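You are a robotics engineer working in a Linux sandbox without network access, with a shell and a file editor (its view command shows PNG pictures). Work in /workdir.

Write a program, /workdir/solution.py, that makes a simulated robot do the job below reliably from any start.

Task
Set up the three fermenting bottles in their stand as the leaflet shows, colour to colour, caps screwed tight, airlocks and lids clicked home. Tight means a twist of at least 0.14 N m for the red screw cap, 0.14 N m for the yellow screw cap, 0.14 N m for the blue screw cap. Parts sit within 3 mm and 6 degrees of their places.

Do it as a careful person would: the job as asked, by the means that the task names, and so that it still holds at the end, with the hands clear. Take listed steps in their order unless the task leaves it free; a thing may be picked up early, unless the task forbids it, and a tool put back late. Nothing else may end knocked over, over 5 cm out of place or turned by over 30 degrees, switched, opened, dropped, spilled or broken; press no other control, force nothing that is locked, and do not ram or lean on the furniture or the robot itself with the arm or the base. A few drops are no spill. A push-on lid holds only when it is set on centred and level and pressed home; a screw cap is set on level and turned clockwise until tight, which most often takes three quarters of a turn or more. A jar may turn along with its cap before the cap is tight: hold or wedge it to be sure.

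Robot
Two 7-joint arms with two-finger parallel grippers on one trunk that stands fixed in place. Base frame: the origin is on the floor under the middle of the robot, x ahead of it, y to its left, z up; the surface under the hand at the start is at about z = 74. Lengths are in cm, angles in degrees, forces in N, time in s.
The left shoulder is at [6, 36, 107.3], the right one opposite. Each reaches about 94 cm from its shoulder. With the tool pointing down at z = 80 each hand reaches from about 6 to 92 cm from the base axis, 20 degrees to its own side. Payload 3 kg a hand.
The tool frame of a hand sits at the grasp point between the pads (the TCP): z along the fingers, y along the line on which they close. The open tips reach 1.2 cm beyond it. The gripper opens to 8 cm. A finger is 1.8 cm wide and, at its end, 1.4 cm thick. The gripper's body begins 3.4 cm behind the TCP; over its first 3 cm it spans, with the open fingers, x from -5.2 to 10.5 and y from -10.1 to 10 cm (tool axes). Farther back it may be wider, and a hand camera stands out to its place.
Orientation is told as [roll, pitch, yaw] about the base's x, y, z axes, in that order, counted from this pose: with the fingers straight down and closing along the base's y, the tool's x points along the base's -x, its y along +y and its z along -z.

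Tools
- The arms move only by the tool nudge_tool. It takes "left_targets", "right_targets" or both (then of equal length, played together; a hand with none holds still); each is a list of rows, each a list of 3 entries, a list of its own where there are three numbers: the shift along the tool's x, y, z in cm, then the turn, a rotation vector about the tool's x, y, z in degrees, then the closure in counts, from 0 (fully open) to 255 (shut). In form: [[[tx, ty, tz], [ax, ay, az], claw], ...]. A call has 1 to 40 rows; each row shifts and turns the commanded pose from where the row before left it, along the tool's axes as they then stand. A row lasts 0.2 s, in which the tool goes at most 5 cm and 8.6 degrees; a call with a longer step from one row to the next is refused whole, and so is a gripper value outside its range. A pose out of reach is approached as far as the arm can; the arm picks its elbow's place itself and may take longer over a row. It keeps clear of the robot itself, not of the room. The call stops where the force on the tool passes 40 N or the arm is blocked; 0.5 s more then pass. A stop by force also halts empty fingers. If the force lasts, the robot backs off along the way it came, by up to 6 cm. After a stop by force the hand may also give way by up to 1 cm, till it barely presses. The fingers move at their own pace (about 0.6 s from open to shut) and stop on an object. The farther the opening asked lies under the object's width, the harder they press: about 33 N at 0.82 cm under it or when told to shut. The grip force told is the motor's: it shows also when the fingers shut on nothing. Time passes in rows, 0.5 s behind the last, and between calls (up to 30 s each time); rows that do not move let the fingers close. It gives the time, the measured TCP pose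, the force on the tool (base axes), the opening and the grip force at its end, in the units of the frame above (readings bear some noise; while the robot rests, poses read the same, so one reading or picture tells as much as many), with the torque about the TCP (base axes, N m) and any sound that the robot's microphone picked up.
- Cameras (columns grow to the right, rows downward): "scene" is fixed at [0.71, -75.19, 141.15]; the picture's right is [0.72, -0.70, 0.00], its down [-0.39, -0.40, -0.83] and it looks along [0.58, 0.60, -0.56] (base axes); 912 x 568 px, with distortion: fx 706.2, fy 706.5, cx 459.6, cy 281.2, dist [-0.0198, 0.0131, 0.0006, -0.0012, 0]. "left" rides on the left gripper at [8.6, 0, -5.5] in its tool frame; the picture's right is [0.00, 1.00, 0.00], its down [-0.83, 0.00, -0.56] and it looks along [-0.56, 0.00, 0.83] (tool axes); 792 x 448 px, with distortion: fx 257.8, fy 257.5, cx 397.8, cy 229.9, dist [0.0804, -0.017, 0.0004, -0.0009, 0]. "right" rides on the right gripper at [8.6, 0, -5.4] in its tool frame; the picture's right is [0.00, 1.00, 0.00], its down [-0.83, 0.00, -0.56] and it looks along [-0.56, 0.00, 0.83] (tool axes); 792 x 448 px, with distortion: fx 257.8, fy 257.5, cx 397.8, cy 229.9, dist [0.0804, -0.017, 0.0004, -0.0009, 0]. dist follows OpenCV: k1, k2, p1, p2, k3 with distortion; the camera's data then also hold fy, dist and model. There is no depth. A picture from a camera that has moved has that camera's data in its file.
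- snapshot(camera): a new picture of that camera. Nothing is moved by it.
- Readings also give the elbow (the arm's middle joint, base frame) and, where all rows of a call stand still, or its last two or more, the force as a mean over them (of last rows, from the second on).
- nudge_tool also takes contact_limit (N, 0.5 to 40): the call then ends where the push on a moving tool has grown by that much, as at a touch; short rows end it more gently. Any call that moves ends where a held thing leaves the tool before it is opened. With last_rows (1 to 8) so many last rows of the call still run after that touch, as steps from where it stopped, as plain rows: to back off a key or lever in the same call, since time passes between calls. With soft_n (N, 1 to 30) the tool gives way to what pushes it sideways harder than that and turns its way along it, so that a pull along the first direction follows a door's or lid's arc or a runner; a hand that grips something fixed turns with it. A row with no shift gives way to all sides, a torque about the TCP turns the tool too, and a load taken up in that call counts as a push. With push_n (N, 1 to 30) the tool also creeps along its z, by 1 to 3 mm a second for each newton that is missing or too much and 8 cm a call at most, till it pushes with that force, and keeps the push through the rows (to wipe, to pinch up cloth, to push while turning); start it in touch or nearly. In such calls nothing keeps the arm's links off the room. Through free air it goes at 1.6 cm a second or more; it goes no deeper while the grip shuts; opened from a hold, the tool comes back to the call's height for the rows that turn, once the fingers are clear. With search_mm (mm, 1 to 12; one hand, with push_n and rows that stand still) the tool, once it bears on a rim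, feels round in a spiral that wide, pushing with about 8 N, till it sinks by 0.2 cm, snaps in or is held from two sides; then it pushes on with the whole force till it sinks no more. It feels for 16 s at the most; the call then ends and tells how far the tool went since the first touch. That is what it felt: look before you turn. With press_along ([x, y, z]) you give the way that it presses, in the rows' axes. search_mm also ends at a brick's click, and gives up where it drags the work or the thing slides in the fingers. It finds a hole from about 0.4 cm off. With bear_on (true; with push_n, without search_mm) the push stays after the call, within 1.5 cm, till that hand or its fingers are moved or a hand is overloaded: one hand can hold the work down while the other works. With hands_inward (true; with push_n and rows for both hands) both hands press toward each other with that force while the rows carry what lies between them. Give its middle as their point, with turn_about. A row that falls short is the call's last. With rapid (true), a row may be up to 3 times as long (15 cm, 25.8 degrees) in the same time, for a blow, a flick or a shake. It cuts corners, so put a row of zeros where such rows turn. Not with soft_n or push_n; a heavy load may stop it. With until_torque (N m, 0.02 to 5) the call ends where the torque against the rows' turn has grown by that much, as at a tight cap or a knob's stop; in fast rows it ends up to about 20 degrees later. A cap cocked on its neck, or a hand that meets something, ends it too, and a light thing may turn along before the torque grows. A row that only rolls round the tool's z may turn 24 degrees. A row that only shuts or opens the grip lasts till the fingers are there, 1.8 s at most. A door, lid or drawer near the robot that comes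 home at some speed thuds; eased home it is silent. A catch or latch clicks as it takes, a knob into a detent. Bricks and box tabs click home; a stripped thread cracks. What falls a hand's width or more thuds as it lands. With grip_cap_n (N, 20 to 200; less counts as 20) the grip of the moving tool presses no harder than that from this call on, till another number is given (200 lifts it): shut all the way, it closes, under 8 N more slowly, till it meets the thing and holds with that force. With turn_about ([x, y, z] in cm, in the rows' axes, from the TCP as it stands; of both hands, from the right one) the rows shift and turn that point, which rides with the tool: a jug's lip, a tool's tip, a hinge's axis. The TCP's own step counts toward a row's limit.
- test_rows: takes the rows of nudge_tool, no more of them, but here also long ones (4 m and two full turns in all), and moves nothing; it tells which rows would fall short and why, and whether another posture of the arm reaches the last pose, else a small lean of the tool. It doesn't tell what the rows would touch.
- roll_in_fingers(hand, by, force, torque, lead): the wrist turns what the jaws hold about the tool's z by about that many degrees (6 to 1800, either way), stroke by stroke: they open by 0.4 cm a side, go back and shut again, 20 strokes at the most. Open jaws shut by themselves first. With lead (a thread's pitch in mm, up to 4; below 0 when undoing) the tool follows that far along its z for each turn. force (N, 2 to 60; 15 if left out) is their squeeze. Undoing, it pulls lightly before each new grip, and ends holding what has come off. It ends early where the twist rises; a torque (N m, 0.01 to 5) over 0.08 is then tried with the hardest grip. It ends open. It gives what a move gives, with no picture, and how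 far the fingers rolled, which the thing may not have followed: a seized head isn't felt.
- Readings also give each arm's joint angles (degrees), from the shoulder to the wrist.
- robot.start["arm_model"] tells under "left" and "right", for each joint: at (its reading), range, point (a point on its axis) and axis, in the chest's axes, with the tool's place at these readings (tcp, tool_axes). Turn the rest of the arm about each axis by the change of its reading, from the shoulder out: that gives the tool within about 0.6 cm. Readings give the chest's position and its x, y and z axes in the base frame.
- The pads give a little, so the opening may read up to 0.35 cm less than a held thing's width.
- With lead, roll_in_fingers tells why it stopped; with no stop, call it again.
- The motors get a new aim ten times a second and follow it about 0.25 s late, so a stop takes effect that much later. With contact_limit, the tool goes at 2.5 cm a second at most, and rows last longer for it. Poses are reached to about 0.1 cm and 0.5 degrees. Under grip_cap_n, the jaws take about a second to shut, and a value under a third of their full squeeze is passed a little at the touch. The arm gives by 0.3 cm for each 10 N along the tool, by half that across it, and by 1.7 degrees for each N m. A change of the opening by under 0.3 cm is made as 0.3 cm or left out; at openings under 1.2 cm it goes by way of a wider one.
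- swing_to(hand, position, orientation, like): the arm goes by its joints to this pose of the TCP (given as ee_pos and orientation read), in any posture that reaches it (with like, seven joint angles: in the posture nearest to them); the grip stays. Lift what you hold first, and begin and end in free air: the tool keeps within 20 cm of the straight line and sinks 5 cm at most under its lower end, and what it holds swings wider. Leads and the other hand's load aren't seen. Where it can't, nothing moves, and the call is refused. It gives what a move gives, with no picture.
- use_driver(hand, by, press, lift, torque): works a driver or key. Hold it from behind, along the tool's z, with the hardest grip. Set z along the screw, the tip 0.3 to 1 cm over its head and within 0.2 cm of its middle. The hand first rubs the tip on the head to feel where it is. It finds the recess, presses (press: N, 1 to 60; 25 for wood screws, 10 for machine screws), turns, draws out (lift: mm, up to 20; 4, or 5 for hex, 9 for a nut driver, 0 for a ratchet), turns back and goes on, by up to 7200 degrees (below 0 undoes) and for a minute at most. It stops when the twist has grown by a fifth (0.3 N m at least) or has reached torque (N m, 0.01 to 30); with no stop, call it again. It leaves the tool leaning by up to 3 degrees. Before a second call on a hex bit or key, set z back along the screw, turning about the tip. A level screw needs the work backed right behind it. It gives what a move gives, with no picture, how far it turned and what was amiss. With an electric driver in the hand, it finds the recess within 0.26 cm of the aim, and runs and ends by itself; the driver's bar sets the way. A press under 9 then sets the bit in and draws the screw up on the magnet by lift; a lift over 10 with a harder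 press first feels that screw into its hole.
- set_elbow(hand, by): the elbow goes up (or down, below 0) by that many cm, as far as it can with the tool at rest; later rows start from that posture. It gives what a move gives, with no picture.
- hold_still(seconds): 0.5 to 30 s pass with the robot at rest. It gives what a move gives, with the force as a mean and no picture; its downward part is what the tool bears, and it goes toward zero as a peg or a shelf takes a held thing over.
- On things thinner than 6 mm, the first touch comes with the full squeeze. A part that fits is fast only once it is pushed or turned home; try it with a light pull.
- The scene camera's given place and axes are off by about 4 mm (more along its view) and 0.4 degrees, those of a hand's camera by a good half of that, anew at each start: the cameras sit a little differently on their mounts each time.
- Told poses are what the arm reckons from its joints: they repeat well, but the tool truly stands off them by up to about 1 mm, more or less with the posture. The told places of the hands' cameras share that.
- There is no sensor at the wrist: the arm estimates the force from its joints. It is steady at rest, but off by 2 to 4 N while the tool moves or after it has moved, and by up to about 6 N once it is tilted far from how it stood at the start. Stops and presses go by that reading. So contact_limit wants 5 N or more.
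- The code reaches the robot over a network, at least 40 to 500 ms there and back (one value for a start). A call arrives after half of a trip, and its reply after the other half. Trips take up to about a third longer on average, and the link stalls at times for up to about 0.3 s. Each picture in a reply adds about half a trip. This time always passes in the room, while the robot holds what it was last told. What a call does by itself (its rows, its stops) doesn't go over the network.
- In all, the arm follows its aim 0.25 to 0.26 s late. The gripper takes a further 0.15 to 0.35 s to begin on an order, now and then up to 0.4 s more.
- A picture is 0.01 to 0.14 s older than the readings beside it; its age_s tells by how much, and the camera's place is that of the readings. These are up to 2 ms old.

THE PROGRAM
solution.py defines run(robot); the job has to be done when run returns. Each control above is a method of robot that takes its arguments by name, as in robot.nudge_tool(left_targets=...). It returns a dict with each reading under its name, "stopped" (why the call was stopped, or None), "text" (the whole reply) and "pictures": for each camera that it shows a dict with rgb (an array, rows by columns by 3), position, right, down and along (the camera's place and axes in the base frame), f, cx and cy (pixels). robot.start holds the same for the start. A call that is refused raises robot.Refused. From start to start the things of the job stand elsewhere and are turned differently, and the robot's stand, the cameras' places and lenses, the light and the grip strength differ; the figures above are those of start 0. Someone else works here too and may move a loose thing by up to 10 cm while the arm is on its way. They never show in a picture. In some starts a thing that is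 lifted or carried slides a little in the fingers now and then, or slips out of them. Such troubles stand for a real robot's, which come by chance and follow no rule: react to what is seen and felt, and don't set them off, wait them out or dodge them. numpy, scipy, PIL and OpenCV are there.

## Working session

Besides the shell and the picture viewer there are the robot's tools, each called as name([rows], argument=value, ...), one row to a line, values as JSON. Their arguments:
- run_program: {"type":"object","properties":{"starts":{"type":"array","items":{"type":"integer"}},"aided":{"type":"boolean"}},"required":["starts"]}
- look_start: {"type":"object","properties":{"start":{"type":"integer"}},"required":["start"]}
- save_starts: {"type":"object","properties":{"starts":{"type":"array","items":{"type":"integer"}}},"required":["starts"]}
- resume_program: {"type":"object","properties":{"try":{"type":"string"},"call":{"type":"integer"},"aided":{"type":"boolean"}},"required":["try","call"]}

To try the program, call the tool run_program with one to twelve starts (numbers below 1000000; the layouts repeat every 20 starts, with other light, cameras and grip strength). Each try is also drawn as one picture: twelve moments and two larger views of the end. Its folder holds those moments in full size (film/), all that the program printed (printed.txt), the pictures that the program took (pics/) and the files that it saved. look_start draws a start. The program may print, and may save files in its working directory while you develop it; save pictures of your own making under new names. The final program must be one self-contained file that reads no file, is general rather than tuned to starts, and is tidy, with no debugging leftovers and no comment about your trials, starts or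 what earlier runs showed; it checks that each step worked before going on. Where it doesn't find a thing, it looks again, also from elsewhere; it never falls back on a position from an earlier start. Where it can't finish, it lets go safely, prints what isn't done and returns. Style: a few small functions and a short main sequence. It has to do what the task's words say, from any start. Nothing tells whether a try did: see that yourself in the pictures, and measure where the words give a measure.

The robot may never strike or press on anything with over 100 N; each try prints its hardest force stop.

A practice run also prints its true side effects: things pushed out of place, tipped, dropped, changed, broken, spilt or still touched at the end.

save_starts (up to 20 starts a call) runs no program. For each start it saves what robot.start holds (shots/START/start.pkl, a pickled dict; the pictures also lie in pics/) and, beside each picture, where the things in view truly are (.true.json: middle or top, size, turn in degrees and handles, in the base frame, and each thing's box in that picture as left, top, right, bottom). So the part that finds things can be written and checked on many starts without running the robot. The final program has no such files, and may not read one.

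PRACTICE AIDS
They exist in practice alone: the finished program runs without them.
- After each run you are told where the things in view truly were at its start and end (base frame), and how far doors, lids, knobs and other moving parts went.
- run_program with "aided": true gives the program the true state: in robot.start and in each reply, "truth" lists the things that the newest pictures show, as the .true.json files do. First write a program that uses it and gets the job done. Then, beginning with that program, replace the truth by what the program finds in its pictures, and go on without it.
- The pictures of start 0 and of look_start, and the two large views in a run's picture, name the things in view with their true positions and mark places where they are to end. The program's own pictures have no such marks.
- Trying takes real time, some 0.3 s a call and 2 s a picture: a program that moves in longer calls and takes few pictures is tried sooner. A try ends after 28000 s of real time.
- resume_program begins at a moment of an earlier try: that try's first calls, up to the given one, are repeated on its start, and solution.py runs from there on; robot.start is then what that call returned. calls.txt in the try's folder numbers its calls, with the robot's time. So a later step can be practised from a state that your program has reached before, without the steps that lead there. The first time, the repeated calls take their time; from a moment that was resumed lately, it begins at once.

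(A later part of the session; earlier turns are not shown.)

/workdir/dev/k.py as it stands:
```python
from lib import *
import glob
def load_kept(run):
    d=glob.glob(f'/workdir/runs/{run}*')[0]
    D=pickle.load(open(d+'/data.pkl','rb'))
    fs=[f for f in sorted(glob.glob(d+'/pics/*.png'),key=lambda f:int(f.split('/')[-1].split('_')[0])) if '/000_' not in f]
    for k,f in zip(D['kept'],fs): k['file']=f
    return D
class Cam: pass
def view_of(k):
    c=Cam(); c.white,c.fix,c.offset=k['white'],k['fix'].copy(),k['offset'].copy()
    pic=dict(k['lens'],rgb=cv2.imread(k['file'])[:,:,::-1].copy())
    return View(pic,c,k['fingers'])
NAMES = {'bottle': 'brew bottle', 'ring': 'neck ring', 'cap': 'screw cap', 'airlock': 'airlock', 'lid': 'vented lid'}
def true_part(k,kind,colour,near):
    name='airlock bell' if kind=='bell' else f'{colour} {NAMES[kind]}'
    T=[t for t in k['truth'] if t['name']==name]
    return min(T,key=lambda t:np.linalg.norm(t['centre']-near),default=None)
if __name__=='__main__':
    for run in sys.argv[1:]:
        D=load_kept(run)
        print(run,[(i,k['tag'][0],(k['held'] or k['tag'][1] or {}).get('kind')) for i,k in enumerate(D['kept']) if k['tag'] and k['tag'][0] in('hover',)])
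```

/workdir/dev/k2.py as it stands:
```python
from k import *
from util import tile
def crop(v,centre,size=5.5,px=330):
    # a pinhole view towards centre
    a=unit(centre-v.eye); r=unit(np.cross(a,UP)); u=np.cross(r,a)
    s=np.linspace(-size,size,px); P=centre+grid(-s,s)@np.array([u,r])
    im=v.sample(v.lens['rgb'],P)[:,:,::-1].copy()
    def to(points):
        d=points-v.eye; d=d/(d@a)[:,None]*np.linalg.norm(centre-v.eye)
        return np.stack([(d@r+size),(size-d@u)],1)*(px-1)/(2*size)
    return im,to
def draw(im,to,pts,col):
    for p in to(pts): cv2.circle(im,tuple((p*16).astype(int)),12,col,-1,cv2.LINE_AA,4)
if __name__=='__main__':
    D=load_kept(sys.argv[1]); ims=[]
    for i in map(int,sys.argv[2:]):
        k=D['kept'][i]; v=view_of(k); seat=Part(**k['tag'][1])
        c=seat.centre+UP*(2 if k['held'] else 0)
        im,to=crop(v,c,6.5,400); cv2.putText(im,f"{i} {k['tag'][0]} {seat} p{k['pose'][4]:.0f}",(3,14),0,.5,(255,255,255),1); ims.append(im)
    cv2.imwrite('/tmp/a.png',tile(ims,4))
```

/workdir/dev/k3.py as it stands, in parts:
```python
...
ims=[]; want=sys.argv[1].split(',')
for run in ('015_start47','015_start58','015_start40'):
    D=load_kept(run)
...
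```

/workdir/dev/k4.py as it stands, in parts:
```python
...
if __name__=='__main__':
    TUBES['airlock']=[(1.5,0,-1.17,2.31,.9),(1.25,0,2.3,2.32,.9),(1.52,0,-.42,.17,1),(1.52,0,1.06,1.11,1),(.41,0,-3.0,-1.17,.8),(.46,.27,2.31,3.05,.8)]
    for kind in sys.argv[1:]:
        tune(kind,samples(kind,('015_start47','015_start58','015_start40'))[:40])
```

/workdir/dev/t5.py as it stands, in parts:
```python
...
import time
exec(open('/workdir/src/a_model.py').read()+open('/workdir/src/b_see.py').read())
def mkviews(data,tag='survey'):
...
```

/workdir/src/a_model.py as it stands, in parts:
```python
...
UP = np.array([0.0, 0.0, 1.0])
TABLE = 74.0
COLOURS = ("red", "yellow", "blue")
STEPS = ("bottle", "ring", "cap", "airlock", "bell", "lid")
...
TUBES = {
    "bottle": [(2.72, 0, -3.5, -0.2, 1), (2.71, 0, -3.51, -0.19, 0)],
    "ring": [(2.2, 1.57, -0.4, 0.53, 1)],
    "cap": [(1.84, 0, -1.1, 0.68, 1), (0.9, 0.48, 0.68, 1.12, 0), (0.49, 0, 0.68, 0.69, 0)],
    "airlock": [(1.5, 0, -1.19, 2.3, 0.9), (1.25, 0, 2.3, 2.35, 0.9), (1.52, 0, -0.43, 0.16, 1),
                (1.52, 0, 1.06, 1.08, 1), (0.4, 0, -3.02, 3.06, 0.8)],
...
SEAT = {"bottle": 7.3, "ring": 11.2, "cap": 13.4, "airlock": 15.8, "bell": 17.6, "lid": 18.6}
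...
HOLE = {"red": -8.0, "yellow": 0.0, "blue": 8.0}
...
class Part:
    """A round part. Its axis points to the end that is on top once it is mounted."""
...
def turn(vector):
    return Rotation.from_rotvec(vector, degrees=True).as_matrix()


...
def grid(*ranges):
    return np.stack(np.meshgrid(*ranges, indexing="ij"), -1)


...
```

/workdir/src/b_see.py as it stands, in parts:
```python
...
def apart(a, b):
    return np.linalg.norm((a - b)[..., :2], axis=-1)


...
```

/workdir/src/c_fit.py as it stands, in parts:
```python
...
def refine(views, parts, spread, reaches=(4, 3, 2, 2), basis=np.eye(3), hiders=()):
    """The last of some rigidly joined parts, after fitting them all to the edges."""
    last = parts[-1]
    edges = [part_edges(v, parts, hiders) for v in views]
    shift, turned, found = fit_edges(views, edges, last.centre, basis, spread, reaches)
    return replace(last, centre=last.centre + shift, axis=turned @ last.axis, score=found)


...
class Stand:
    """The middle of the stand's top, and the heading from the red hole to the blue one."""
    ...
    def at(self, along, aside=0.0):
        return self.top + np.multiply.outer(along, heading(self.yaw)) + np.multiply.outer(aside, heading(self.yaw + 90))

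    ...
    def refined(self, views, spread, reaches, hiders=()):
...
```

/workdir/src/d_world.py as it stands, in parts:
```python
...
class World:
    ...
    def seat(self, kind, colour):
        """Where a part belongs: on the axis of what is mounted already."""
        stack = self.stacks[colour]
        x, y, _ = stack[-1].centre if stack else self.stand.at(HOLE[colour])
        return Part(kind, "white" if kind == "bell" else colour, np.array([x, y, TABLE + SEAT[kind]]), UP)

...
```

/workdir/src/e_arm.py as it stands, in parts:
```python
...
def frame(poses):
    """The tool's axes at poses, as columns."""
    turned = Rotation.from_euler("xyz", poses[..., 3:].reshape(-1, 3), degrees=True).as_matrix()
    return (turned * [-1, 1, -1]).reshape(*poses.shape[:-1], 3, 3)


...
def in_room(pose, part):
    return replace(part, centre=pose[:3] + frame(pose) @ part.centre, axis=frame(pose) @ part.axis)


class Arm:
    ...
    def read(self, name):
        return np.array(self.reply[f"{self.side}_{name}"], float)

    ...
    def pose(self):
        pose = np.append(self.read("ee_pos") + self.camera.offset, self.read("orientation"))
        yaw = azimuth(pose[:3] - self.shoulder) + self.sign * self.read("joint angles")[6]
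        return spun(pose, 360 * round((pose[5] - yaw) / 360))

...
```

```bash
cd /workdir && for r in 47 58; do awk '/^HOVER (red lid|red airlock|yellow cap|red bottle)/{p=1} p{print} /^AFTER/{p=0}' runs/015_start$r/log.txt | grep -v picture | cut -c1-250; done
```

```text
HOVER red bottle true-est [ 0.05 -0.02 -0.02] tilt 0 yaw 115.0 seat true-est [ 0.04 -0.07  4.  ] tilt 0 yaw 115.0
   #133 186.6 l [ 57.03  -7.91  88.72   0.1    0.   -79.9 ] miss [ 0.07  0.04 -0.1 ] F [-0.5  0.3 -2.6] w 2.9    true-est [ 0.07 -0.02  0.  ] tilt 0 yaw 115.0
   #134 189.0 l [ 57.01  -7.91  86.21   0.     0.   -79.9 ] miss [0.05 0.04 0.39] F [-0.9  0.9  2. ] w 2.9 c stopped in row 8 (left hand): the force on the tool changed by as much as was asked; the commanded pose now lies on the row's line, as far al
   #135 190.2 l [ 57.    -7.92  86.21   0.     0.   -79.9 ] miss [0.04 0.03 0.39] F [-0.5  0.7  1.1] w 2.9 c stopped in row 1 (left hand): the force on the tool changed by as much as was asked; the commanded pose now lies on the row's line, as far al
   #136 191.3 l [ 57.    -7.92  86.21   0.     0.   -79.9 ] miss [0.04 0.03 0.39] F [-0.7  0.7  1.4] w 2.9 c stopped in row 1 (left hand): the force on the tool changed by as much as was asked; the commanded pose now lies on the row's line, as far al
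   #137 192.4 l [ 57.    -7.92  86.21   0.     0.   -79.9 ] miss [0.04 0.03 0.39] F [-0.5  0.4  1.3] w 2.9 c stopped in row 1 (left hand): the force on the tool changed by as much as was asked; the commanded pose now lies on the row's line, as far al
IN red bottle true-est [ 0.1  -0.01  0.01] tilt 0 yaw 115.0 seat true-est [0.14 0.03 0.  ] tilt 0 yaw 115.0
   #138 193.4 l [ 57.01  -7.92  86.2    0.     0.   -79.9 ] miss [ 0.01  0.   -0.01] F [-0.6  0.4  0.9] w 4.0    true-est [ 0.09 -0.01  0.02] tilt 0 yaw 115.0
   #139 194.4 l [ 56.99  -7.84  92.18   0.     0.   -79.9 ] miss [-0.02  0.08 -0.02] F [-0.9 -0.3 -0.5] w 4.0    
AFTER   seat true-est [0.14 0.03 0.  ] tilt 0 yaw 115.0
HOVER yellow cap true-est [-0.   -0.09 -0.03] tilt 0 yaw -136.0 seat true-est [-0.05 -0.07  3.5 ] tilt 0 yaw -136.0
   #303 337.8 l [ 56.94 -15.9   90.05   0.1    0.2  -90.  ] miss [-0.01 -0.04 -0.  ] F [-1.1 -0.5 -0.8] w 3.55    true-est [ 0.06 -0.04  0.  ] tilt 0 yaw -136.0
   #304 339.8 l [ 56.93 -15.87  88.35   0.1    0.2  -90.  ] miss [-0.02 -0.01  0.35] F [0.1 0.5 0.8] w 3.55 c stopped in row 6 (left hand): the force on the tool changed by as much as was asked; the commanded pose now lies on the row's line, as far a
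   #305 340.8 l [ 56.98 -15.85  88.35  -0.2    0.   -90.  ] miss [0.03 0.01 0.35] F [-1.8  0.8  5.7] w 3.55 c   true-est [ 0.02  0.02 -0.  ] tilt 0 yaw -136.0
IN yellow cap true-est [ 0.02  0.02 -0.  ] tilt 0 yaw -136.0 seat true-est [0.05 0.03 0.4 ] tilt 0 yaw -136.0
   #306 342.5 l [ 56.95 -15.86  88.35  -0.1    0.1  -89.9 ] miss [-0.01 -0.    0.24] F [-0.7 -0.8  0. ] w 4.65    true-est [0.05 0.02 0.  ] tilt 0 yaw -136.0
   #307 343.5 l [ 56.97 -15.79  93.92  -0.1    0.1  -89.9 ] miss [ 0.02  0.07 -0.43] F [-0.7 -1.  -1.1] w 4.65    
AFTER   seat true-est [0.05 0.03 0.4 ] tilt 0 yaw -136.0
HOVER red airlock true-est [ 0.05 -0.06  0.03] tilt 1 yaw 113.0 seat true-est [-0.06  0.03  3.8 ] tilt 1 yaw 113.0
   #706 924.3 r [56.93 -7.92 92.94 -0.6  77.8  99.6 ] miss [-0.04  0.05  0.01] F [-1.5 -0.2  1.8] w 2.88    true-est [-0.02 -0.13  0.09] tilt 1 yaw 113.0
   #707 926.7 r [57.07 -8.   90.6  -0.7  77.8  99.4 ] miss [ 0.1  -0.03  0.32] F [-0.3  0.   2. ] w 2.88 c stopped in row 7 (right hand): the force on the tool changed by as much as was asked; the commanded pose now lies on the row's line, as far alo
   #708 927.8 r [56.97 -7.98 90.61 -0.9  78.2  98.9 ] miss [ 0.   -0.01  0.33] F [ 0.  -0.6  1.8] w 2.88 c stopped in row 1 (right hand): the force on the tool changed by as much as was asked; the commanded pose now lies on the row's line, as far alo
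   #709 928.9 r [57.08 -8.   90.56 -0.1  78.   99.7 ] miss [ 0.11 -0.03  0.28] F [-1.1 -0.7  1.2] w 2.88 c stopped in row 1 (right hand): the force on the tool changed by as much as was asked; the commanded pose now lies on the row's line, as far alo
   #710 930.0 r [56.92 -7.98 90.61  0.2  77.8  99.9 ] miss [-0.05 -0.01  0.33] F [-0.8 -0.1  2.4] w 2.88 c stopped in row 1 (right hand): the force on the tool changed by as much as was asked; the commanded pose now lies on the row's line, as far alo
   #711 931.0 r [57.03 -7.99 90.56 -0.4  77.9  99.3 ] miss [ 0.11 -0.01  0.2 ] F [-0.5 -0.2  6.3] w 2.88    true-est [-0.02 -0.05  0.07] tilt 1 yaw 113.0
   #712 932.0 r [57.05 -7.99 90.53 -0.9  77.9  98.8 ] miss [ 0.1  -0.01  0.36] F [-1.1  0.2 13.7] w 2.88    true-est [-0.04 -0.05  0.1 ] tilt 1 yaw 113.0
   #713 933.1 r [57.07 -8.   90.43 -0.7  78.1  99.1 ] miss [ 0.09 -0.01  0.4 ] F [-0.9  0.7 16.5] w 2.88   {'heard': 'snap'} true-est [ 0.04 -0.04  0.1 ] tilt 0 yaw 113.0
IN red airlock true-est [ 0.04 -0.04  0.1 ] tilt 0 yaw 113.0 seat true-est [ 0.14 -0.07  0.  ] tilt 0 yaw 113.0
   #714 933.9 r [57.   -8.02 90.47 -1.1  78.   98.7 ] miss [-0.01 -0.03 -0.09] F [0.4 0.2 7.3] w 2.88    true-est [ 0.01 -0.12  0.06] tilt 0 yaw 113.0
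   #715 935.5 r [57.   -8.01 90.46 -1.1  78.1  98.7 ] miss [-0.01 -0.01 -0.07] F [-1.3  0.4  1.3] w 3.98    true-est [ 0.11 -0.03  0.07] tilt 0 yaw 113.0
   #716 936.5 r [ 56.97  -8.03  96.22   0.8   77.6  100.6 ] miss [-0.03 -0.02 -0.24] F [-1.4  0.  -1. ] w 3.98    
AFTER   seat true-est [ 0.14 -0.07  0.  ] tilt 0 yaw 113.0
HOVER red lid true-est [ 0.01 -0.03  0.01] tilt 0 yaw 146.0 seat true-est [ 0.04 -0.07  3.6 ] tilt 0 yaw 146.0
   #1003 1304.3 r [56.99 -7.99 95.5   0.   -0.2  69.9 ] miss [ 0.04 -0.03 -0.01] F [ 0.  -1.2  0.8] w 3.48    true-est [-0.   -0.04  0.01] tilt 0 yaw 146.0
   #1004 1306.4 r [57.06 -8.03 93.26  0.   -0.2  69.9 ] miss [ 0.11 -0.07  0.15] F [0.5 0.2 1.3] w 3.48 c stopped in row 6 (right hand): the force on the tool changed by as much as was asked; the commanded pose now lies on the row's line, as far alon
   #1005 1307.2 r [56.95 -7.93 93.27 -0.2  -0.2  69.9 ] miss [0.   0.03 0.16] F [ 0.4 -1.2  5.5] w 3.48 c   true-est [ 0.04 -0.    0.04] tilt 0 yaw 146.0
   #1006 1308.3 r [57.   -7.95 93.25 -0.3  -0.2  69.9 ] miss [ 0.05 -0.    0.34] F [ 0.3 -1.5 10. ] w 3.48    true-est [-0.02  0.02  0.06] tilt 0 yaw 146.0
   #1007 1309.3 r [57.   -7.92 93.24 -0.3  -0.3  69.9 ] miss [0.04 0.03 0.48] F [ 0.1 -2.5 14.9] w 3.48    true-est [-0.02 -0.01 -0.03] tilt 1 yaw 146.0
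   #1008 1310.3 r [57.02 -7.91 93.12 -0.4  -0.2  69.9 ] miss [0.05 0.03 0.47] F [-0.2 -3.4 18.9] w 3.48   {'heard': 'snap'} true-est [-0.04 -0.02 -0.01] tilt 0 yaw 146.0
IN red lid true-est [-0.04 -0.02 -0.01] tilt 0 yaw 146.0 seat true-est [ 0.04  0.03 -0.1 ] tilt 0 yaw 146.0
   #1009 1311.1 r [56.98 -7.94 93.13 -0.3  -0.2  69.9 ] miss [-0.01 -0.01 -0.14] F [ 0.8 -1.6  8.4] w 3.48    true-est [0.   0.01 0.08] tilt 0 yaw 146.0
   #1010 1312.6 r [57.   -7.96 93.13 -0.3  -0.2  69.9 ] miss [ 0.01 -0.03 -0.1 ] F [-0.2  0.1  1.3] w 4.58    true-est [ 0.08 -0.07  0.08] tilt 0 yaw 146.0
   #1011 1313.6 r [56.93 -7.93 98.86  0.1  -0.1  70.  ] miss [-0.07  0.03 -0.27] F [-0.3 -0.9  0. ] w 4.58    
AFTER   seat true-est [ 0.14 -0.07  0.  ] tilt 0 yaw 146.0
HOVER red bottle true-est [-0.01  0.06 -0.  ] tilt 0 yaw -9.0 seat true-est [-0.02  0.11  4.  ] tilt 0 yaw -9.0
   #110 149.0 l [ 55.46  13.42  88.84   0.     0.1  -69.9 ] miss [-0.05 -0.03 -0.06] F [ 1.7  0.6 -1.5] w 3.01    true-est [ 0.02  0.14 -0.04] tilt 0 yaw -9.0
   #111 151.3 l [ 55.49  13.41  86.32   0.     0.1  -69.9 ] miss [-0.02 -0.04  0.42] F [-0.2 -0.3 -1.6] w 3.01 c stopped in row 8 (left hand): the force on the tool changed by as much as was asked; the commanded pose now lies on the row's line, as fa
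   #112 152.5 l [ 55.49  13.4   86.32   0.1    0.1  -69.9 ] miss [-0.02 -0.05  0.42] F [-0.5  0.2  0.8] w 3.01 c stopped in row 2 (left hand): the force on the tool changed by as much as was asked; the commanded pose now lies on the row's line, as fa
   #113 153.6 l [ 55.49  13.41  86.32   0.1    0.1  -69.9 ] miss [-0.02 -0.04  0.42] F [-0.2  0.3  0.1] w 3.01 c stopped in row 2 (left hand): the force on the tool changed by as much as was asked; the commanded pose now lies on the row's line, as fa
   #114 154.8 l [ 55.49  13.41  86.32   0.1    0.1  -69.9 ] miss [-0.02 -0.04  0.42] F [-0.1  0.4 -0.4] w 3.01 c stopped in row 2 (left hand): the force on the tool changed by as much as was asked; the commanded pose now lies on the row's line, as fa
IN red bottle true-est [-0.02  0.04 -0.02] tilt 0 yaw -9.0 seat true-est [-0.02  0.01  0.  ] tilt 0 yaw -9.0
   #115 156.0 l [ 55.49  13.41  86.31   0.1    0.1  -70.4 ] miss [ 0.    0.   -0.01] F [0.  0.6 0. ] w 4.0    true-est [-0.02  0.04 -0.01] tilt 0 yaw -10.0
   #116 157.0 l [ 55.5   13.49  92.35   0.1    0.   -70.4 ] miss [0.01 0.08 0.04] F [0.7 0.8 0.6] w 4.0    
AFTER   seat true-est [-0.02  0.01  0.  ] tilt 0 yaw -10.0
HOVER yellow cap true-est [ 0.   -0.    0.02] tilt 0 yaw -16.0 seat true-est [-0.    0.01  3.5 ] tilt 0 yaw -16.0
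   #245 294.9 l [ 55.69   5.31  89.86   0.1    0.3  -80.3 ] miss [-0.03 -0.02 -0.01] F [0. 0. 0.] w 3.6    true-est [0.02 0.03 0.01] tilt 0 yaw -16.0
   #246 296.4 l [ 55.76   5.39  88.89   0.1    0.4  -80.2 ] miss [0.04 0.06 1.07] F [-0.3  0.2 -0.5] w 3.6 c stopped in row 5 (left hand): the force on the tool changed by as much as was asked; the commanded pose now lies on the row's line, as far al
   #247 298.0 l [ 55.7    5.3   88.21  -0.2    0.   -79.7 ] miss [-0.02 -0.03  0.39] F [0.  0.3 0.5] w 3.6 c stopped in row 3 (left hand): the force on the tool changed by as much as was asked; the commanded pose now lies on the row's line, as far al
   #248 299.1 l [ 55.69   5.29  88.21  -0.1    0.1  -80.  ] miss [-0.03 -0.04  0.39] F [-0.4 -0.4  0. ] w 3.6 c stopped in row 1 (left hand): the force on the tool changed by as much as was asked; the commanded pose now lies on the row's line, as far
   #249 300.1 l [ 55.7    5.29  88.21  -0.1    0.1  -80.  ] miss [-0.02 -0.04  0.39] F [-0.6 -0.5 -0.4] w 3.6 c stopped in row 1 (left hand): the force on the tool changed by as much as was asked; the commanded pose now lies on the row's line, as far
IN yellow cap true-est [ 0.02 -0.05 -0.04] tilt 0 yaw -15.0 seat true-est [-0.   -0.09  0.4 ] tilt 0 yaw -15.0
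   #250 301.2 l [ 55.7    5.28  88.21  -0.1    0.1  -80.  ] miss [ 0.   -0.01  0.  ] F [-0.3 -0.4 -0.1] w 4.71    true-est [-0.08  0.06 -0.04] tilt 0 yaw -16.0
   #251 302.2 l [ 55.63   5.36  94.23  -0.1    0.1  -80.  ] miss [-0.07  0.08  0.02] F [ 0.2 -0.4 -0.4] w 4.71    
AFTER   seat true-est [-0.1   0.01  0.4 ] tilt 0 yaw -16.0
HOVER red airlock true-est [-0.01  0.11  0.1 ] tilt 0 yaw 140.0 seat true-est [-0.12  0.11  3.9 ] tilt 0 yaw 140.0
   #658 847.8 r [ 55.39  13.4   92.84  -0.5   77.9  139.6 ] miss [-0.1  -0.02 -0.  ] F [ 1.2  0.7 -1.9] w 2.91    true-est [-0.02  0.02  0.1 ] tilt 0 yaw 140.0
   #659 850.3 r [ 55.54  13.45  90.45  -0.8   78.   139.3 ] miss [0.05 0.03 0.26] F [ 0.7  0.5 -1.5] w 2.91 c stopped in row 7 (right hand): the force on the tool changed by as much as was asked; the commanded pose now lies on the row's line, as far 
   #660 851.5 r [ 55.44  13.41  90.47   0.    78.1  140.1 ] miss [-0.05 -0.01  0.28] F [ 0.8  2.2 -1.4] w 2.91 c stopped in row 1 (right hand): the force on the tool changed by as much as was asked; the commanded pose now lies on the row's line, as f
   #661 852.7 r [ 55.53  13.45  90.42  -1.    77.8  139.1 ] miss [0.04 0.03 0.23] F [-0.2  1.  -0.2] w 2.91 c stopped in row 1 (right hand): the force on the tool changed by as much as was asked; the commanded pose now lies on the row's line, as far 
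   #662 853.5 r [ 55.51  13.43  90.42   0.4   77.9  140.4 ] miss [0.02 0.01 0.23] F [0.2 1.5 2.7] w 2.91 c   true-est [-0.04  0.1   0.12] tilt 0 yaw 140.0
   #663 854.5 r [ 55.53  13.47  90.39   0.4   78.   140.5 ] miss [0.03 0.05 0.38] F [-0.5  1.2  9.8] w 2.91    true-est [0.04 0.06 0.15] tilt 0 yaw 140.0
   #664 855.5 r [ 55.54  13.47  90.38   0.3   78.1  140.4 ] miss [0.03 0.03 0.51] F [-0.5  0.8 14. ] w 2.91    true-est [0.03 0.06 0.16] tilt 0 yaw 140.0
   #665 856.5 r [ 55.55  13.5   90.31   0.2   78.1  140.3 ] miss [0.03 0.05 0.53] F [-1.3  0.6 16.5] w 2.91   {'heard': 'snap'} true-est [0.02 0.03 0.13] tilt 0 yaw 140.0
IN red airlock true-est [0.02 0.03 0.13] tilt 0 yaw 140.0 seat true-est [0.08 0.11 0.  ] tilt 0 yaw 140.0
   #666 857.3 r [ 55.52  13.46  90.32  -0.1   78.1  140.  ] miss [-0.01 -0.   -0.03] F [0.8 1.6 9.4] w 2.91    true-est [0.05 0.07 0.12] tilt 0 yaw 140.0
   #667 858.9 r [ 55.51  13.47  90.32  -0.2   78.1  140.  ] miss [-0.02  0.01 -0.02] F [-1.4 -0.1 -1.2] w 4.0    true-est [0.06 0.06 0.12] tilt 0 yaw 140.0
   #668 860.0 r [ 55.44  13.38  95.86   2.5   78.   142.6 ] miss [-0.07 -0.09 -0.46] F [ 1.   0.9 -2.5] w 4.0    
AFTER   seat true-est [0.08 0.11 0.  ] tilt 0 yaw 140.0
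HOVER red lid true-est [-0.08 -0.05  0.04] tilt 0 yaw -13.0 seat true-est [-0.12  0.01  3.7 ] tilt 0 yaw -13.0
   #930 1174.8 r [55.51 13.38 95.5  -0.1   0.   90.  ] miss [-0.01  0.01  0.03] F [ 0.   0.1 -0.8] w 3.47    true-est [-0.02 -0.   -0.03] tilt 0 yaw -13.0
   #931 1176.8 r [55.52 13.37 93.24 -0.2  -0.1  90.  ] miss [ 0.   -0.    0.17] F [-0.2  1.9  3.3] w 3.47 c   true-est [-0.03  0.01  0.03] tilt 0 yaw -13.0
   #932 1177.8 r [55.55 13.42 93.22 -0.2  -0.2  90.  ] miss [0.03 0.05 0.35] F [-0.7  2.3  6.6] w 3.47    true-est [-0.06 -0.04  0.05] tilt 0 yaw -13.0
   #933 1178.8 r [55.6  13.43 93.18 -0.3  -0.2  90.  ] miss [0.07 0.04 0.45] F [-0.6  1.5 10.1] w 3.47    true-est [-0.01 -0.05 -0.01] tilt 0 yaw -13.0
   #934 1179.8 r [55.62 13.46 93.12 -0.2  -0.2  90.  ] miss [0.07 0.06 0.51] F [-1.   1.8 11.5] w 3.47   {'heard': 'snap'} true-est [-0.03  0.02 -0.05] tilt 0 yaw -13.0
IN red lid true-est [-0.03  0.02 -0.05] tilt 0 yaw -13.0 seat true-est [ 0.08  0.11 -0.1 ] tilt 0 yaw -13.0
   #935 1180.6 r [55.62 13.46 93.12 -0.2  -0.2  90.  ] miss [0.05 0.04 0.07] F [-0.4  2.   7.8] w 3.47    true-est [-0.03  0.02 -0.05] tilt 0 yaw -13.0
   #936 1182.2 r [55.62 13.44 93.12 -0.1  -0.2  90.  ] miss [0.03 0.01 0.05] F [-0.5  0.4 -0.3] w 4.56    true-est [-0.03  0.04  0.05] tilt 0 yaw -13.0
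   #937 1183.2 r [55.45 13.45 98.67  0.    0.   90.  ] miss [-0.17  0.01 -0.45] F [-0.5  1.5 -1.4] w 4.56    
AFTER   seat true-est [0.08 0.11 0.  ] tilt 0 yaw -13.0
```

```bash
cd /workdir/dev && python - <<'EOF'
s=open('k4.py').read()
a=s.index("    TUBES['airlock']="); b=s.index("    for kind in sys.argv")
s=s[:a]+"    TUBES['bottle']=[(2.72,0,-3.5,-.2,1),(2.71,0,-3.51,-.19,0),(2.725,0,-3.25,-3.15,0),(2.725,0,-.55,-.45,0)]\n"+s[b:]
open('k4.py','w').write(s)
EOF
export OMP_NUM_THREADS=1; python k4.py bottle
```

```text
bottle 36 pictures
[[ 2.723  0.    -3.153 -0.084]
 [ 2.728  0.    -3.141 -0.085]
 [ 2.715  0.    -3.181 -3.174]
 [ 2.72   0.    -0.634 -0.364]]
shifts mean [ 0.038 -0.002  0.007] sd [0.068 0.064 0.031]
{np.str_('0hio'): (1296, 0.77), np.str_('0loo'): (536, 0.82), np.str_('0side'): (846, 0.88), np.str_('1hio'): (1296, 0.78), np.str_('1loo'): (398, 0.8), np.str_('2hio'): (540, 0.82), np.str_('2loo'): (540, 0.83), np.str_('2side'): (144, 0.88), np.str_('3hio'): (545, 0.7), np.str_('3loo'): (535, 0.85), np.str_('3side'): (144, 0.89)}
```

View /tmp/bottle.png

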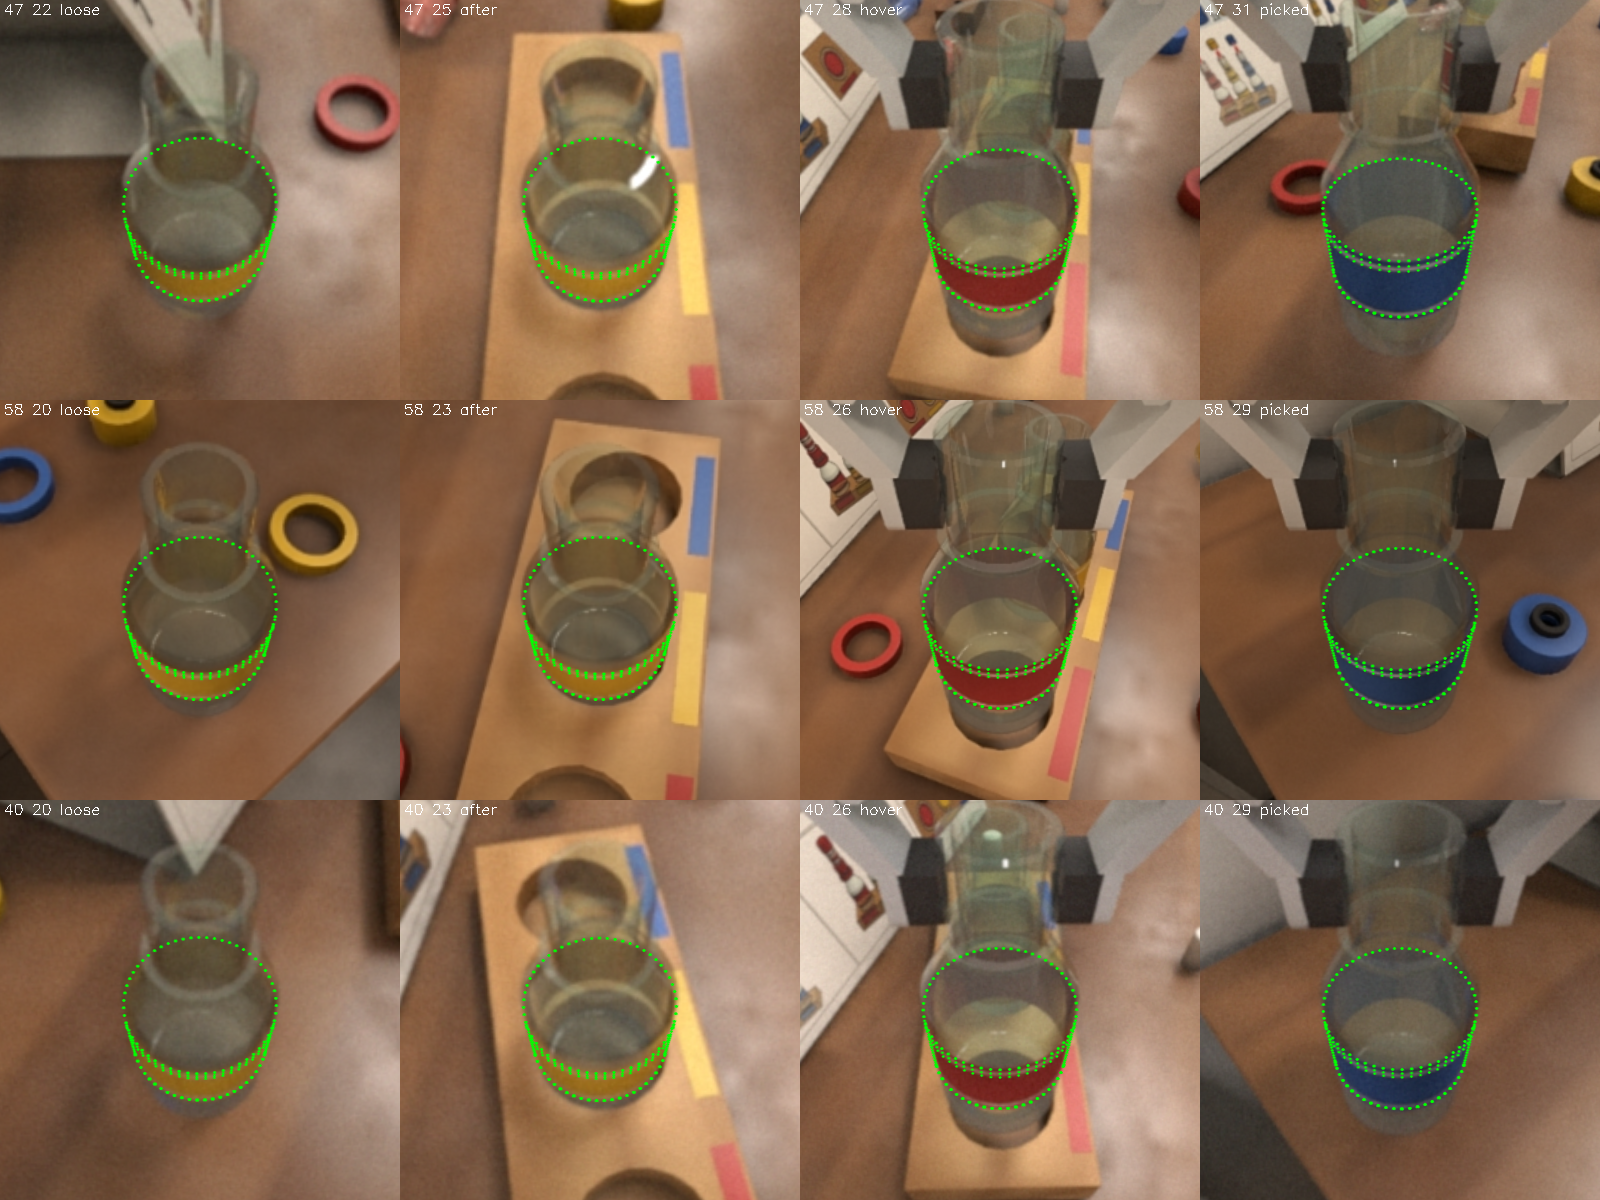

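```bash
cd /workdir && python - <<'EOF'
s=open('src/a_model.py').read()
s=s.replace('"bottle": [(2.72, 0, -3.5, -0.2, 1), (2.71, 0, -3.51, -0.19, 0)],','"bottle": [(2.72, 0, -3.58, -0.08, 1), (2.71, 0, -3.59, -0.07, 0), (2.73, 0, -3.12, -0.62, 1)],')
open('src/a_model.py','w').write(s)
EOF
cd dev && cat > k6.py <<'EOF'
from k2 import *
np.set_printoptions(precision=2,suppress=True,linewidth=200)
def stack_of(seat,colour,upto):
    return [Part(kk,'white' if kk=='bell' else colour,np.array([*seat.centre[:2],TABLE+SEAT[kk]]),UP) for kk in STEPS[:upto]]
def colour_of(D,seat):
    st=Stand(*D['world']['stand']); return min(COLOURS,key=lambda c:apart(st.at(HOLE[c]),seat.centre))
def in_fingers(view, pose, held):
    part, axes = in_room(pose, held), frame(pose).T
    fits = []
    for x, z, swing in grid(*[[0, -0.4, 0.4, -0.8, 0.8]] * 2, [0, -12, 12]).reshape(-1, 3):
        about = turn(swing * axes[1])
        guess = replace(part, centre=pose[:3] + about @ (part.centre - pose[:3]) + [x, 0, z] @ axes, axis=about @ part.axis)
        fit = refine([view], [guess], [0.2, 0.05, 0.2, 0.5, 5 if swing else 0.5, 0.5], (7, 5, 3, 2), axes)
        fits.append((fit.score - 0.1 * np.linalg.norm(fit.centre - part.centre) - 0.08 * bool(swing), fit))
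    return max(fits, key=lambda f: f[0])[1]
for run in ('015_start47','015_start58','015_start40'):
    D=load_kept(run); st=Stand(*D['world']['stand'])
    for i,k in enumerate(D['kept']):
        if k['tag'] and k['tag'][0]=='hover':
            v=view_of(k); seat=Part(**k['tag'][1]); c=colour_of(D,seat); held=in_room(k['pose'],Part(**k['held']))
            t0=time.time(); fine=in_fingers(v,k['pose'],Part(**k['held'])); t=true_part(k,held.kind,c,held.centre)
            s=f"{run[-2:]} {i} {str(held):15} {time.time()-t0:.1f}s sc {fine.score:.2f} moved {(fine.centre-held.centre)@frame(k['pose'])} tilt {np.degrees(np.arccos(fine.axis[2])):.1f}"
            stack=stack_of(seat,c,STEPS.index(seat.kind)); sp=[.25,.25,.15,.01,.01,.01]
            if stack:
                top=refine([v],stack,sp,(8,6,4,3,2,2),hiders=[fine]); t2=true_part(k,top.kind,c,top.centre); e2=t2 and t2['centre']-top.centre; sh=top.centre-stack[-1].centre
            else:
                top=st.refined([v],sp,(8,6,4,3,2,2),[fine]); t2=[t for t in k['truth'] if 'stand' in t['name']]; e2=t2[0]['centre']+1.5*UP-top.top; sh=top.top-st.top
            s+=f" | top {top.score:.2f} shift {sh}"
            if t and t2 and top.score>.4: s+=f" REL {(t['centre']-fine.centre-e2)}"
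            print(s)
EOF
export OMP_NUM_THREADS=1; python k6.py
```

```text
47 24 yellow bottle   0.5s sc 0.79 moved [-0.08 -0.    0.1 ] tilt 0.5 | top 0.86 shift [-0.01  0.02  0.  ] REL [0.04 0.07 0.09]
47 28 red bottle      0.5s sc 0.83 moved [0.07 0.06 0.11] tilt 0.3 | top 0.81 shift [ 0.01  0.04 -0.03] REL [-0.04  0.12 -0.04]
47 32 blue bottle     0.4s sc 0.71 moved [0.07 0.08 0.07] tilt 0.4 | top 0.79 shift [0.03 0.03 0.  ] REL [-0.01  0.03 -0.01]
47 36 yellow ring     0.3s sc 0.88 moved [0.04 0.01 0.27] tilt 0.5 | top 0.71 shift [ 0.04  0.   -0.02] REL [ 0.   -0.02 -0.04]
47 40 red ring        0.4s sc 0.77 moved [ 0.07  0.03 -0.01] tilt 0.4 | top 0.51 shift [-0.03  0.3   0.05] REL [-0.14  0.27  0.08]
47 44 blue ring       0.4s sc 0.87 moved [-0.03  0.06  0.03] tilt 0.3 | top 0.77 shift [ 0.04  0.07 -0.03] REL [-0.01  0.05 -0.02]
47 48 yellow cap      0.4s sc 0.74 moved [-0.07  0.02  0.02] tilt 0.3 | top 0.77 shift [ 0.   -0.03 -0.04] REL [-0.07  0.03 -0.05]
47 54 red cap         0.4s sc 0.69 moved [0.01 0.04 0.02] tilt 0.2 | top 0.80 shift [ 0.09  0.05 -0.02] REL [-0.04  0.   -0.03]
47 60 blue cap        0.3s sc 0.66 moved [-0.02  0.07 -0.02] tilt 0.1 | top 0.80 shift [0.05 0.01 0.02]
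47 86 yellow airlock  0.4s sc 0.79 moved [-0.1   0.01 -0.11] tilt 0.2 | top 0.49 shift [ 0.17 -0.11 -0.06] REL [-0.07 -0.13 -0.06]
47 101 red airlock     0.5s sc 0.80 moved [0.04 0.08 0.01] tilt 0.6 | top 0.71 shift [ 0.05 -0.03  0.04] REL [0.03 0.02 0.03]
47 107 blue airlock    0.4s sc 0.82 moved [-0.04  0.09 -0.02] tilt 0.4 | top 0.20 shift [ 0.13 -0.02 -0.05]
47 120 blue airlock    0.4s sc 0.87 moved [0.22 0.09 0.21] tilt 0.4 | top 0.32 shift [ 0.12  0.15 -0.01]
47 133 blue airlock    0.5s sc 0.82 moved [0.19 0.1  0.22] tilt 0.1 | top 0.22 shift [-0.05 -0.02 -0.  ]
47 146 white bell      0.3s sc 0.85 moved [-0.16  0.02  0.03] tilt 0.1 | top 0.83 shift [ 0.07  0.   -0.  ] REL [-0.   -0.06  0.02]
47 150 red lid         0.3s sc 0.72 moved [-0.05  0.04 -0.01] tilt 0.1 | top 0.79 shift [0.07 0.   0.02] REL [ 0.06 -0.11  0.02]
58 22 yellow bottle   0.5s sc 0.78 moved [0.09 0.1  0.03] tilt 0.3 | top 0.98 shift [ 0.01  0.01 -0.01] REL [-0.06 -0.02  0.02]
58 26 red bottle      0.4s sc 0.80 moved [0.03 0.04 0.09] tilt 0.6 | top 0.84 shift [-0.01  0.01 -0.04] REL [-0.05  0.03  0.05]
58 30 blue bottle     0.5s sc 0.85 moved [0.05 0.09 0.13] tilt 0.7 | top 0.85 shift [-0.01  0.02 -0.03] REL [-0.01  0.08  0.1 ]
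58 34 yellow ring     0.3s sc 0.91 moved [ 0.09  0.03 -0.03] tilt 0.1 | top 0.70 shift [0.04 0.08 0.03] REL [ 0.05 -0.03  0.01]
58 38 red ring        0.3s sc 0.86 moved [-0.06  0.05 -0.05] tilt 0.2 | top 0.63 shift [-0.07  0.17 -0.04] REL [-0.11  0.17 -0.03]
58 42 blue ring       0.3s sc 0.89 moved [ 0.07  0.1  -0.08] tilt 0.4 | top 0.72 shift [0.05 0.09 0.01] REL [-0.   -0.01 -0.03]
58 46 yellow cap      0.4s sc 0.79 moved [ 0.1   0.09 -0.02] tilt 0.3 | top 0.80 shift [ 0.05  0.09 -0.02] REL [-0.02 -0.14 -0.12]
58 52 red cap         0.3s sc 0.82 moved [-0.03 -0.06  0.04] tilt 0.3 | top 0.75 shift [ 0.12  0.04 -0.09] REL [-0.03  0.01 -0.02]
58 69 blue cap        0.3s sc 0.80 moved [0.03 0.07 0.03] tilt 0.0 | top 0.87 shift [0.09 0.13 0.01]
58 105 red airlock     0.4s sc 0.84 moved [ 0.05 -0.05  0.03] tilt 0.2 | top 0.82 shift [ 0.14  0.09 -0.02] REL [-0.01  0.08 -0.05]
58 109 blue airlock    0.4s sc 0.85 moved [0.01 0.01 0.08] tilt 0.2 | top 0.29 shift [ 0.03  0.04 -0.04]
58 122 blue airlock    0.4s sc 0.84 moved [-0.02 -0.    0.07] tilt 0.2 | top 0.32 shift [ 0.03  0.17 -0.02]
58 135 blue airlock    0.4s sc 0.86 moved [0.05 0.04 0.12] tilt 0.2 | top 0.31 shift [ 0.    0.04 -0.03]
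58 148 white bell      0.3s sc 0.91 moved [-0.16 -0.03  0.08] tilt 0.3 | top 0.82 shift [ 0.16  0.15 -0.03] REL [ 0.01 -0.01  0.08]
58 152 red lid         0.3s sc 0.84 moved [ 0.13 -0.05 -0.06] tilt 0.1 | top 0.81 shift [0.18 0.09 0.02] REL [0.18 0.17 0.  ]
40 22 yellow bottle   0.4s sc 0.79 moved [ 0.05  0.07 -0.01] tilt 0.1 | top 0.92 shift [ 0.    0.   -0.01] REL [-0.    0.07  0.03]
40 26 red bottle      0.4s sc 0.82 moved [0.03 0.04 0.05] tilt 0.4 | top 0.75 shift [ 0.02 -0.02  0.01] REL [-0.01  0.12  0.06]
40 30 blue bottle     0.4s sc 0.85 moved [ 0.06  0.08 -0.02] tilt 0.2 | top 0.74 shift [-0.04 -0.02  0.04] REL [-0.05  0.04 -0.01]
40 64 red ring        0.3s sc 0.82 moved [ 0.05  0.04 -0.04] tilt 0.5 | top 0.47 shift [-0.04  0.21  0.09] REL [-0.12  0.11  0.03]
40 68 blue ring       0.3s sc 0.83 moved [ 0.12  0.09 -0.01] tilt 0.2 | top 0.81 shift [ 0.09 -0.04 -0.02] REL [ 0.02 -0.06 -0.09]
40 72 red cap         0.3s sc 0.69 moved [-0.02  0.06 -0.01] tilt 0.3 | top 0.73 shift [0.03 0.1  0.06] REL [-0.01  0.07  0.04]
40 78 blue cap        0.3s sc 0.77 moved [0.04 0.1  0.01] tilt 0.2 | top 0.80 shift [ 0.07 -0.1   0.05]
40 98 red airlock     0.4s sc 0.80 moved [0.17 0.06 0.12] tilt 0.2 | top 0.36 shift [0.04 0.08 0.06]
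40 111 red airlock     0.4s sc 0.78 moved [0.21 0.07 0.04] tilt 0.2 | top 0.38 shift [0.03 0.   0.08]
40 124 blue airlock    0.4s sc 0.81 moved [-0.1  -0.04  0.02] tilt 0.4 | top 0.58 shift [0.02 0.1  0.02]
40 128 white bell      0.3s sc 0.89 moved [-0.01 -0.07 -0.  ] tilt 0.2 | top 0.82 shift [0.12 0.04 0.04]
40 132 blue lid        0.3s sc 0.89 moved [ 0.05 -0.02  0.  ] tilt 0.5 | top 0.82 shift [0.08 0.01 0.1 ]
```

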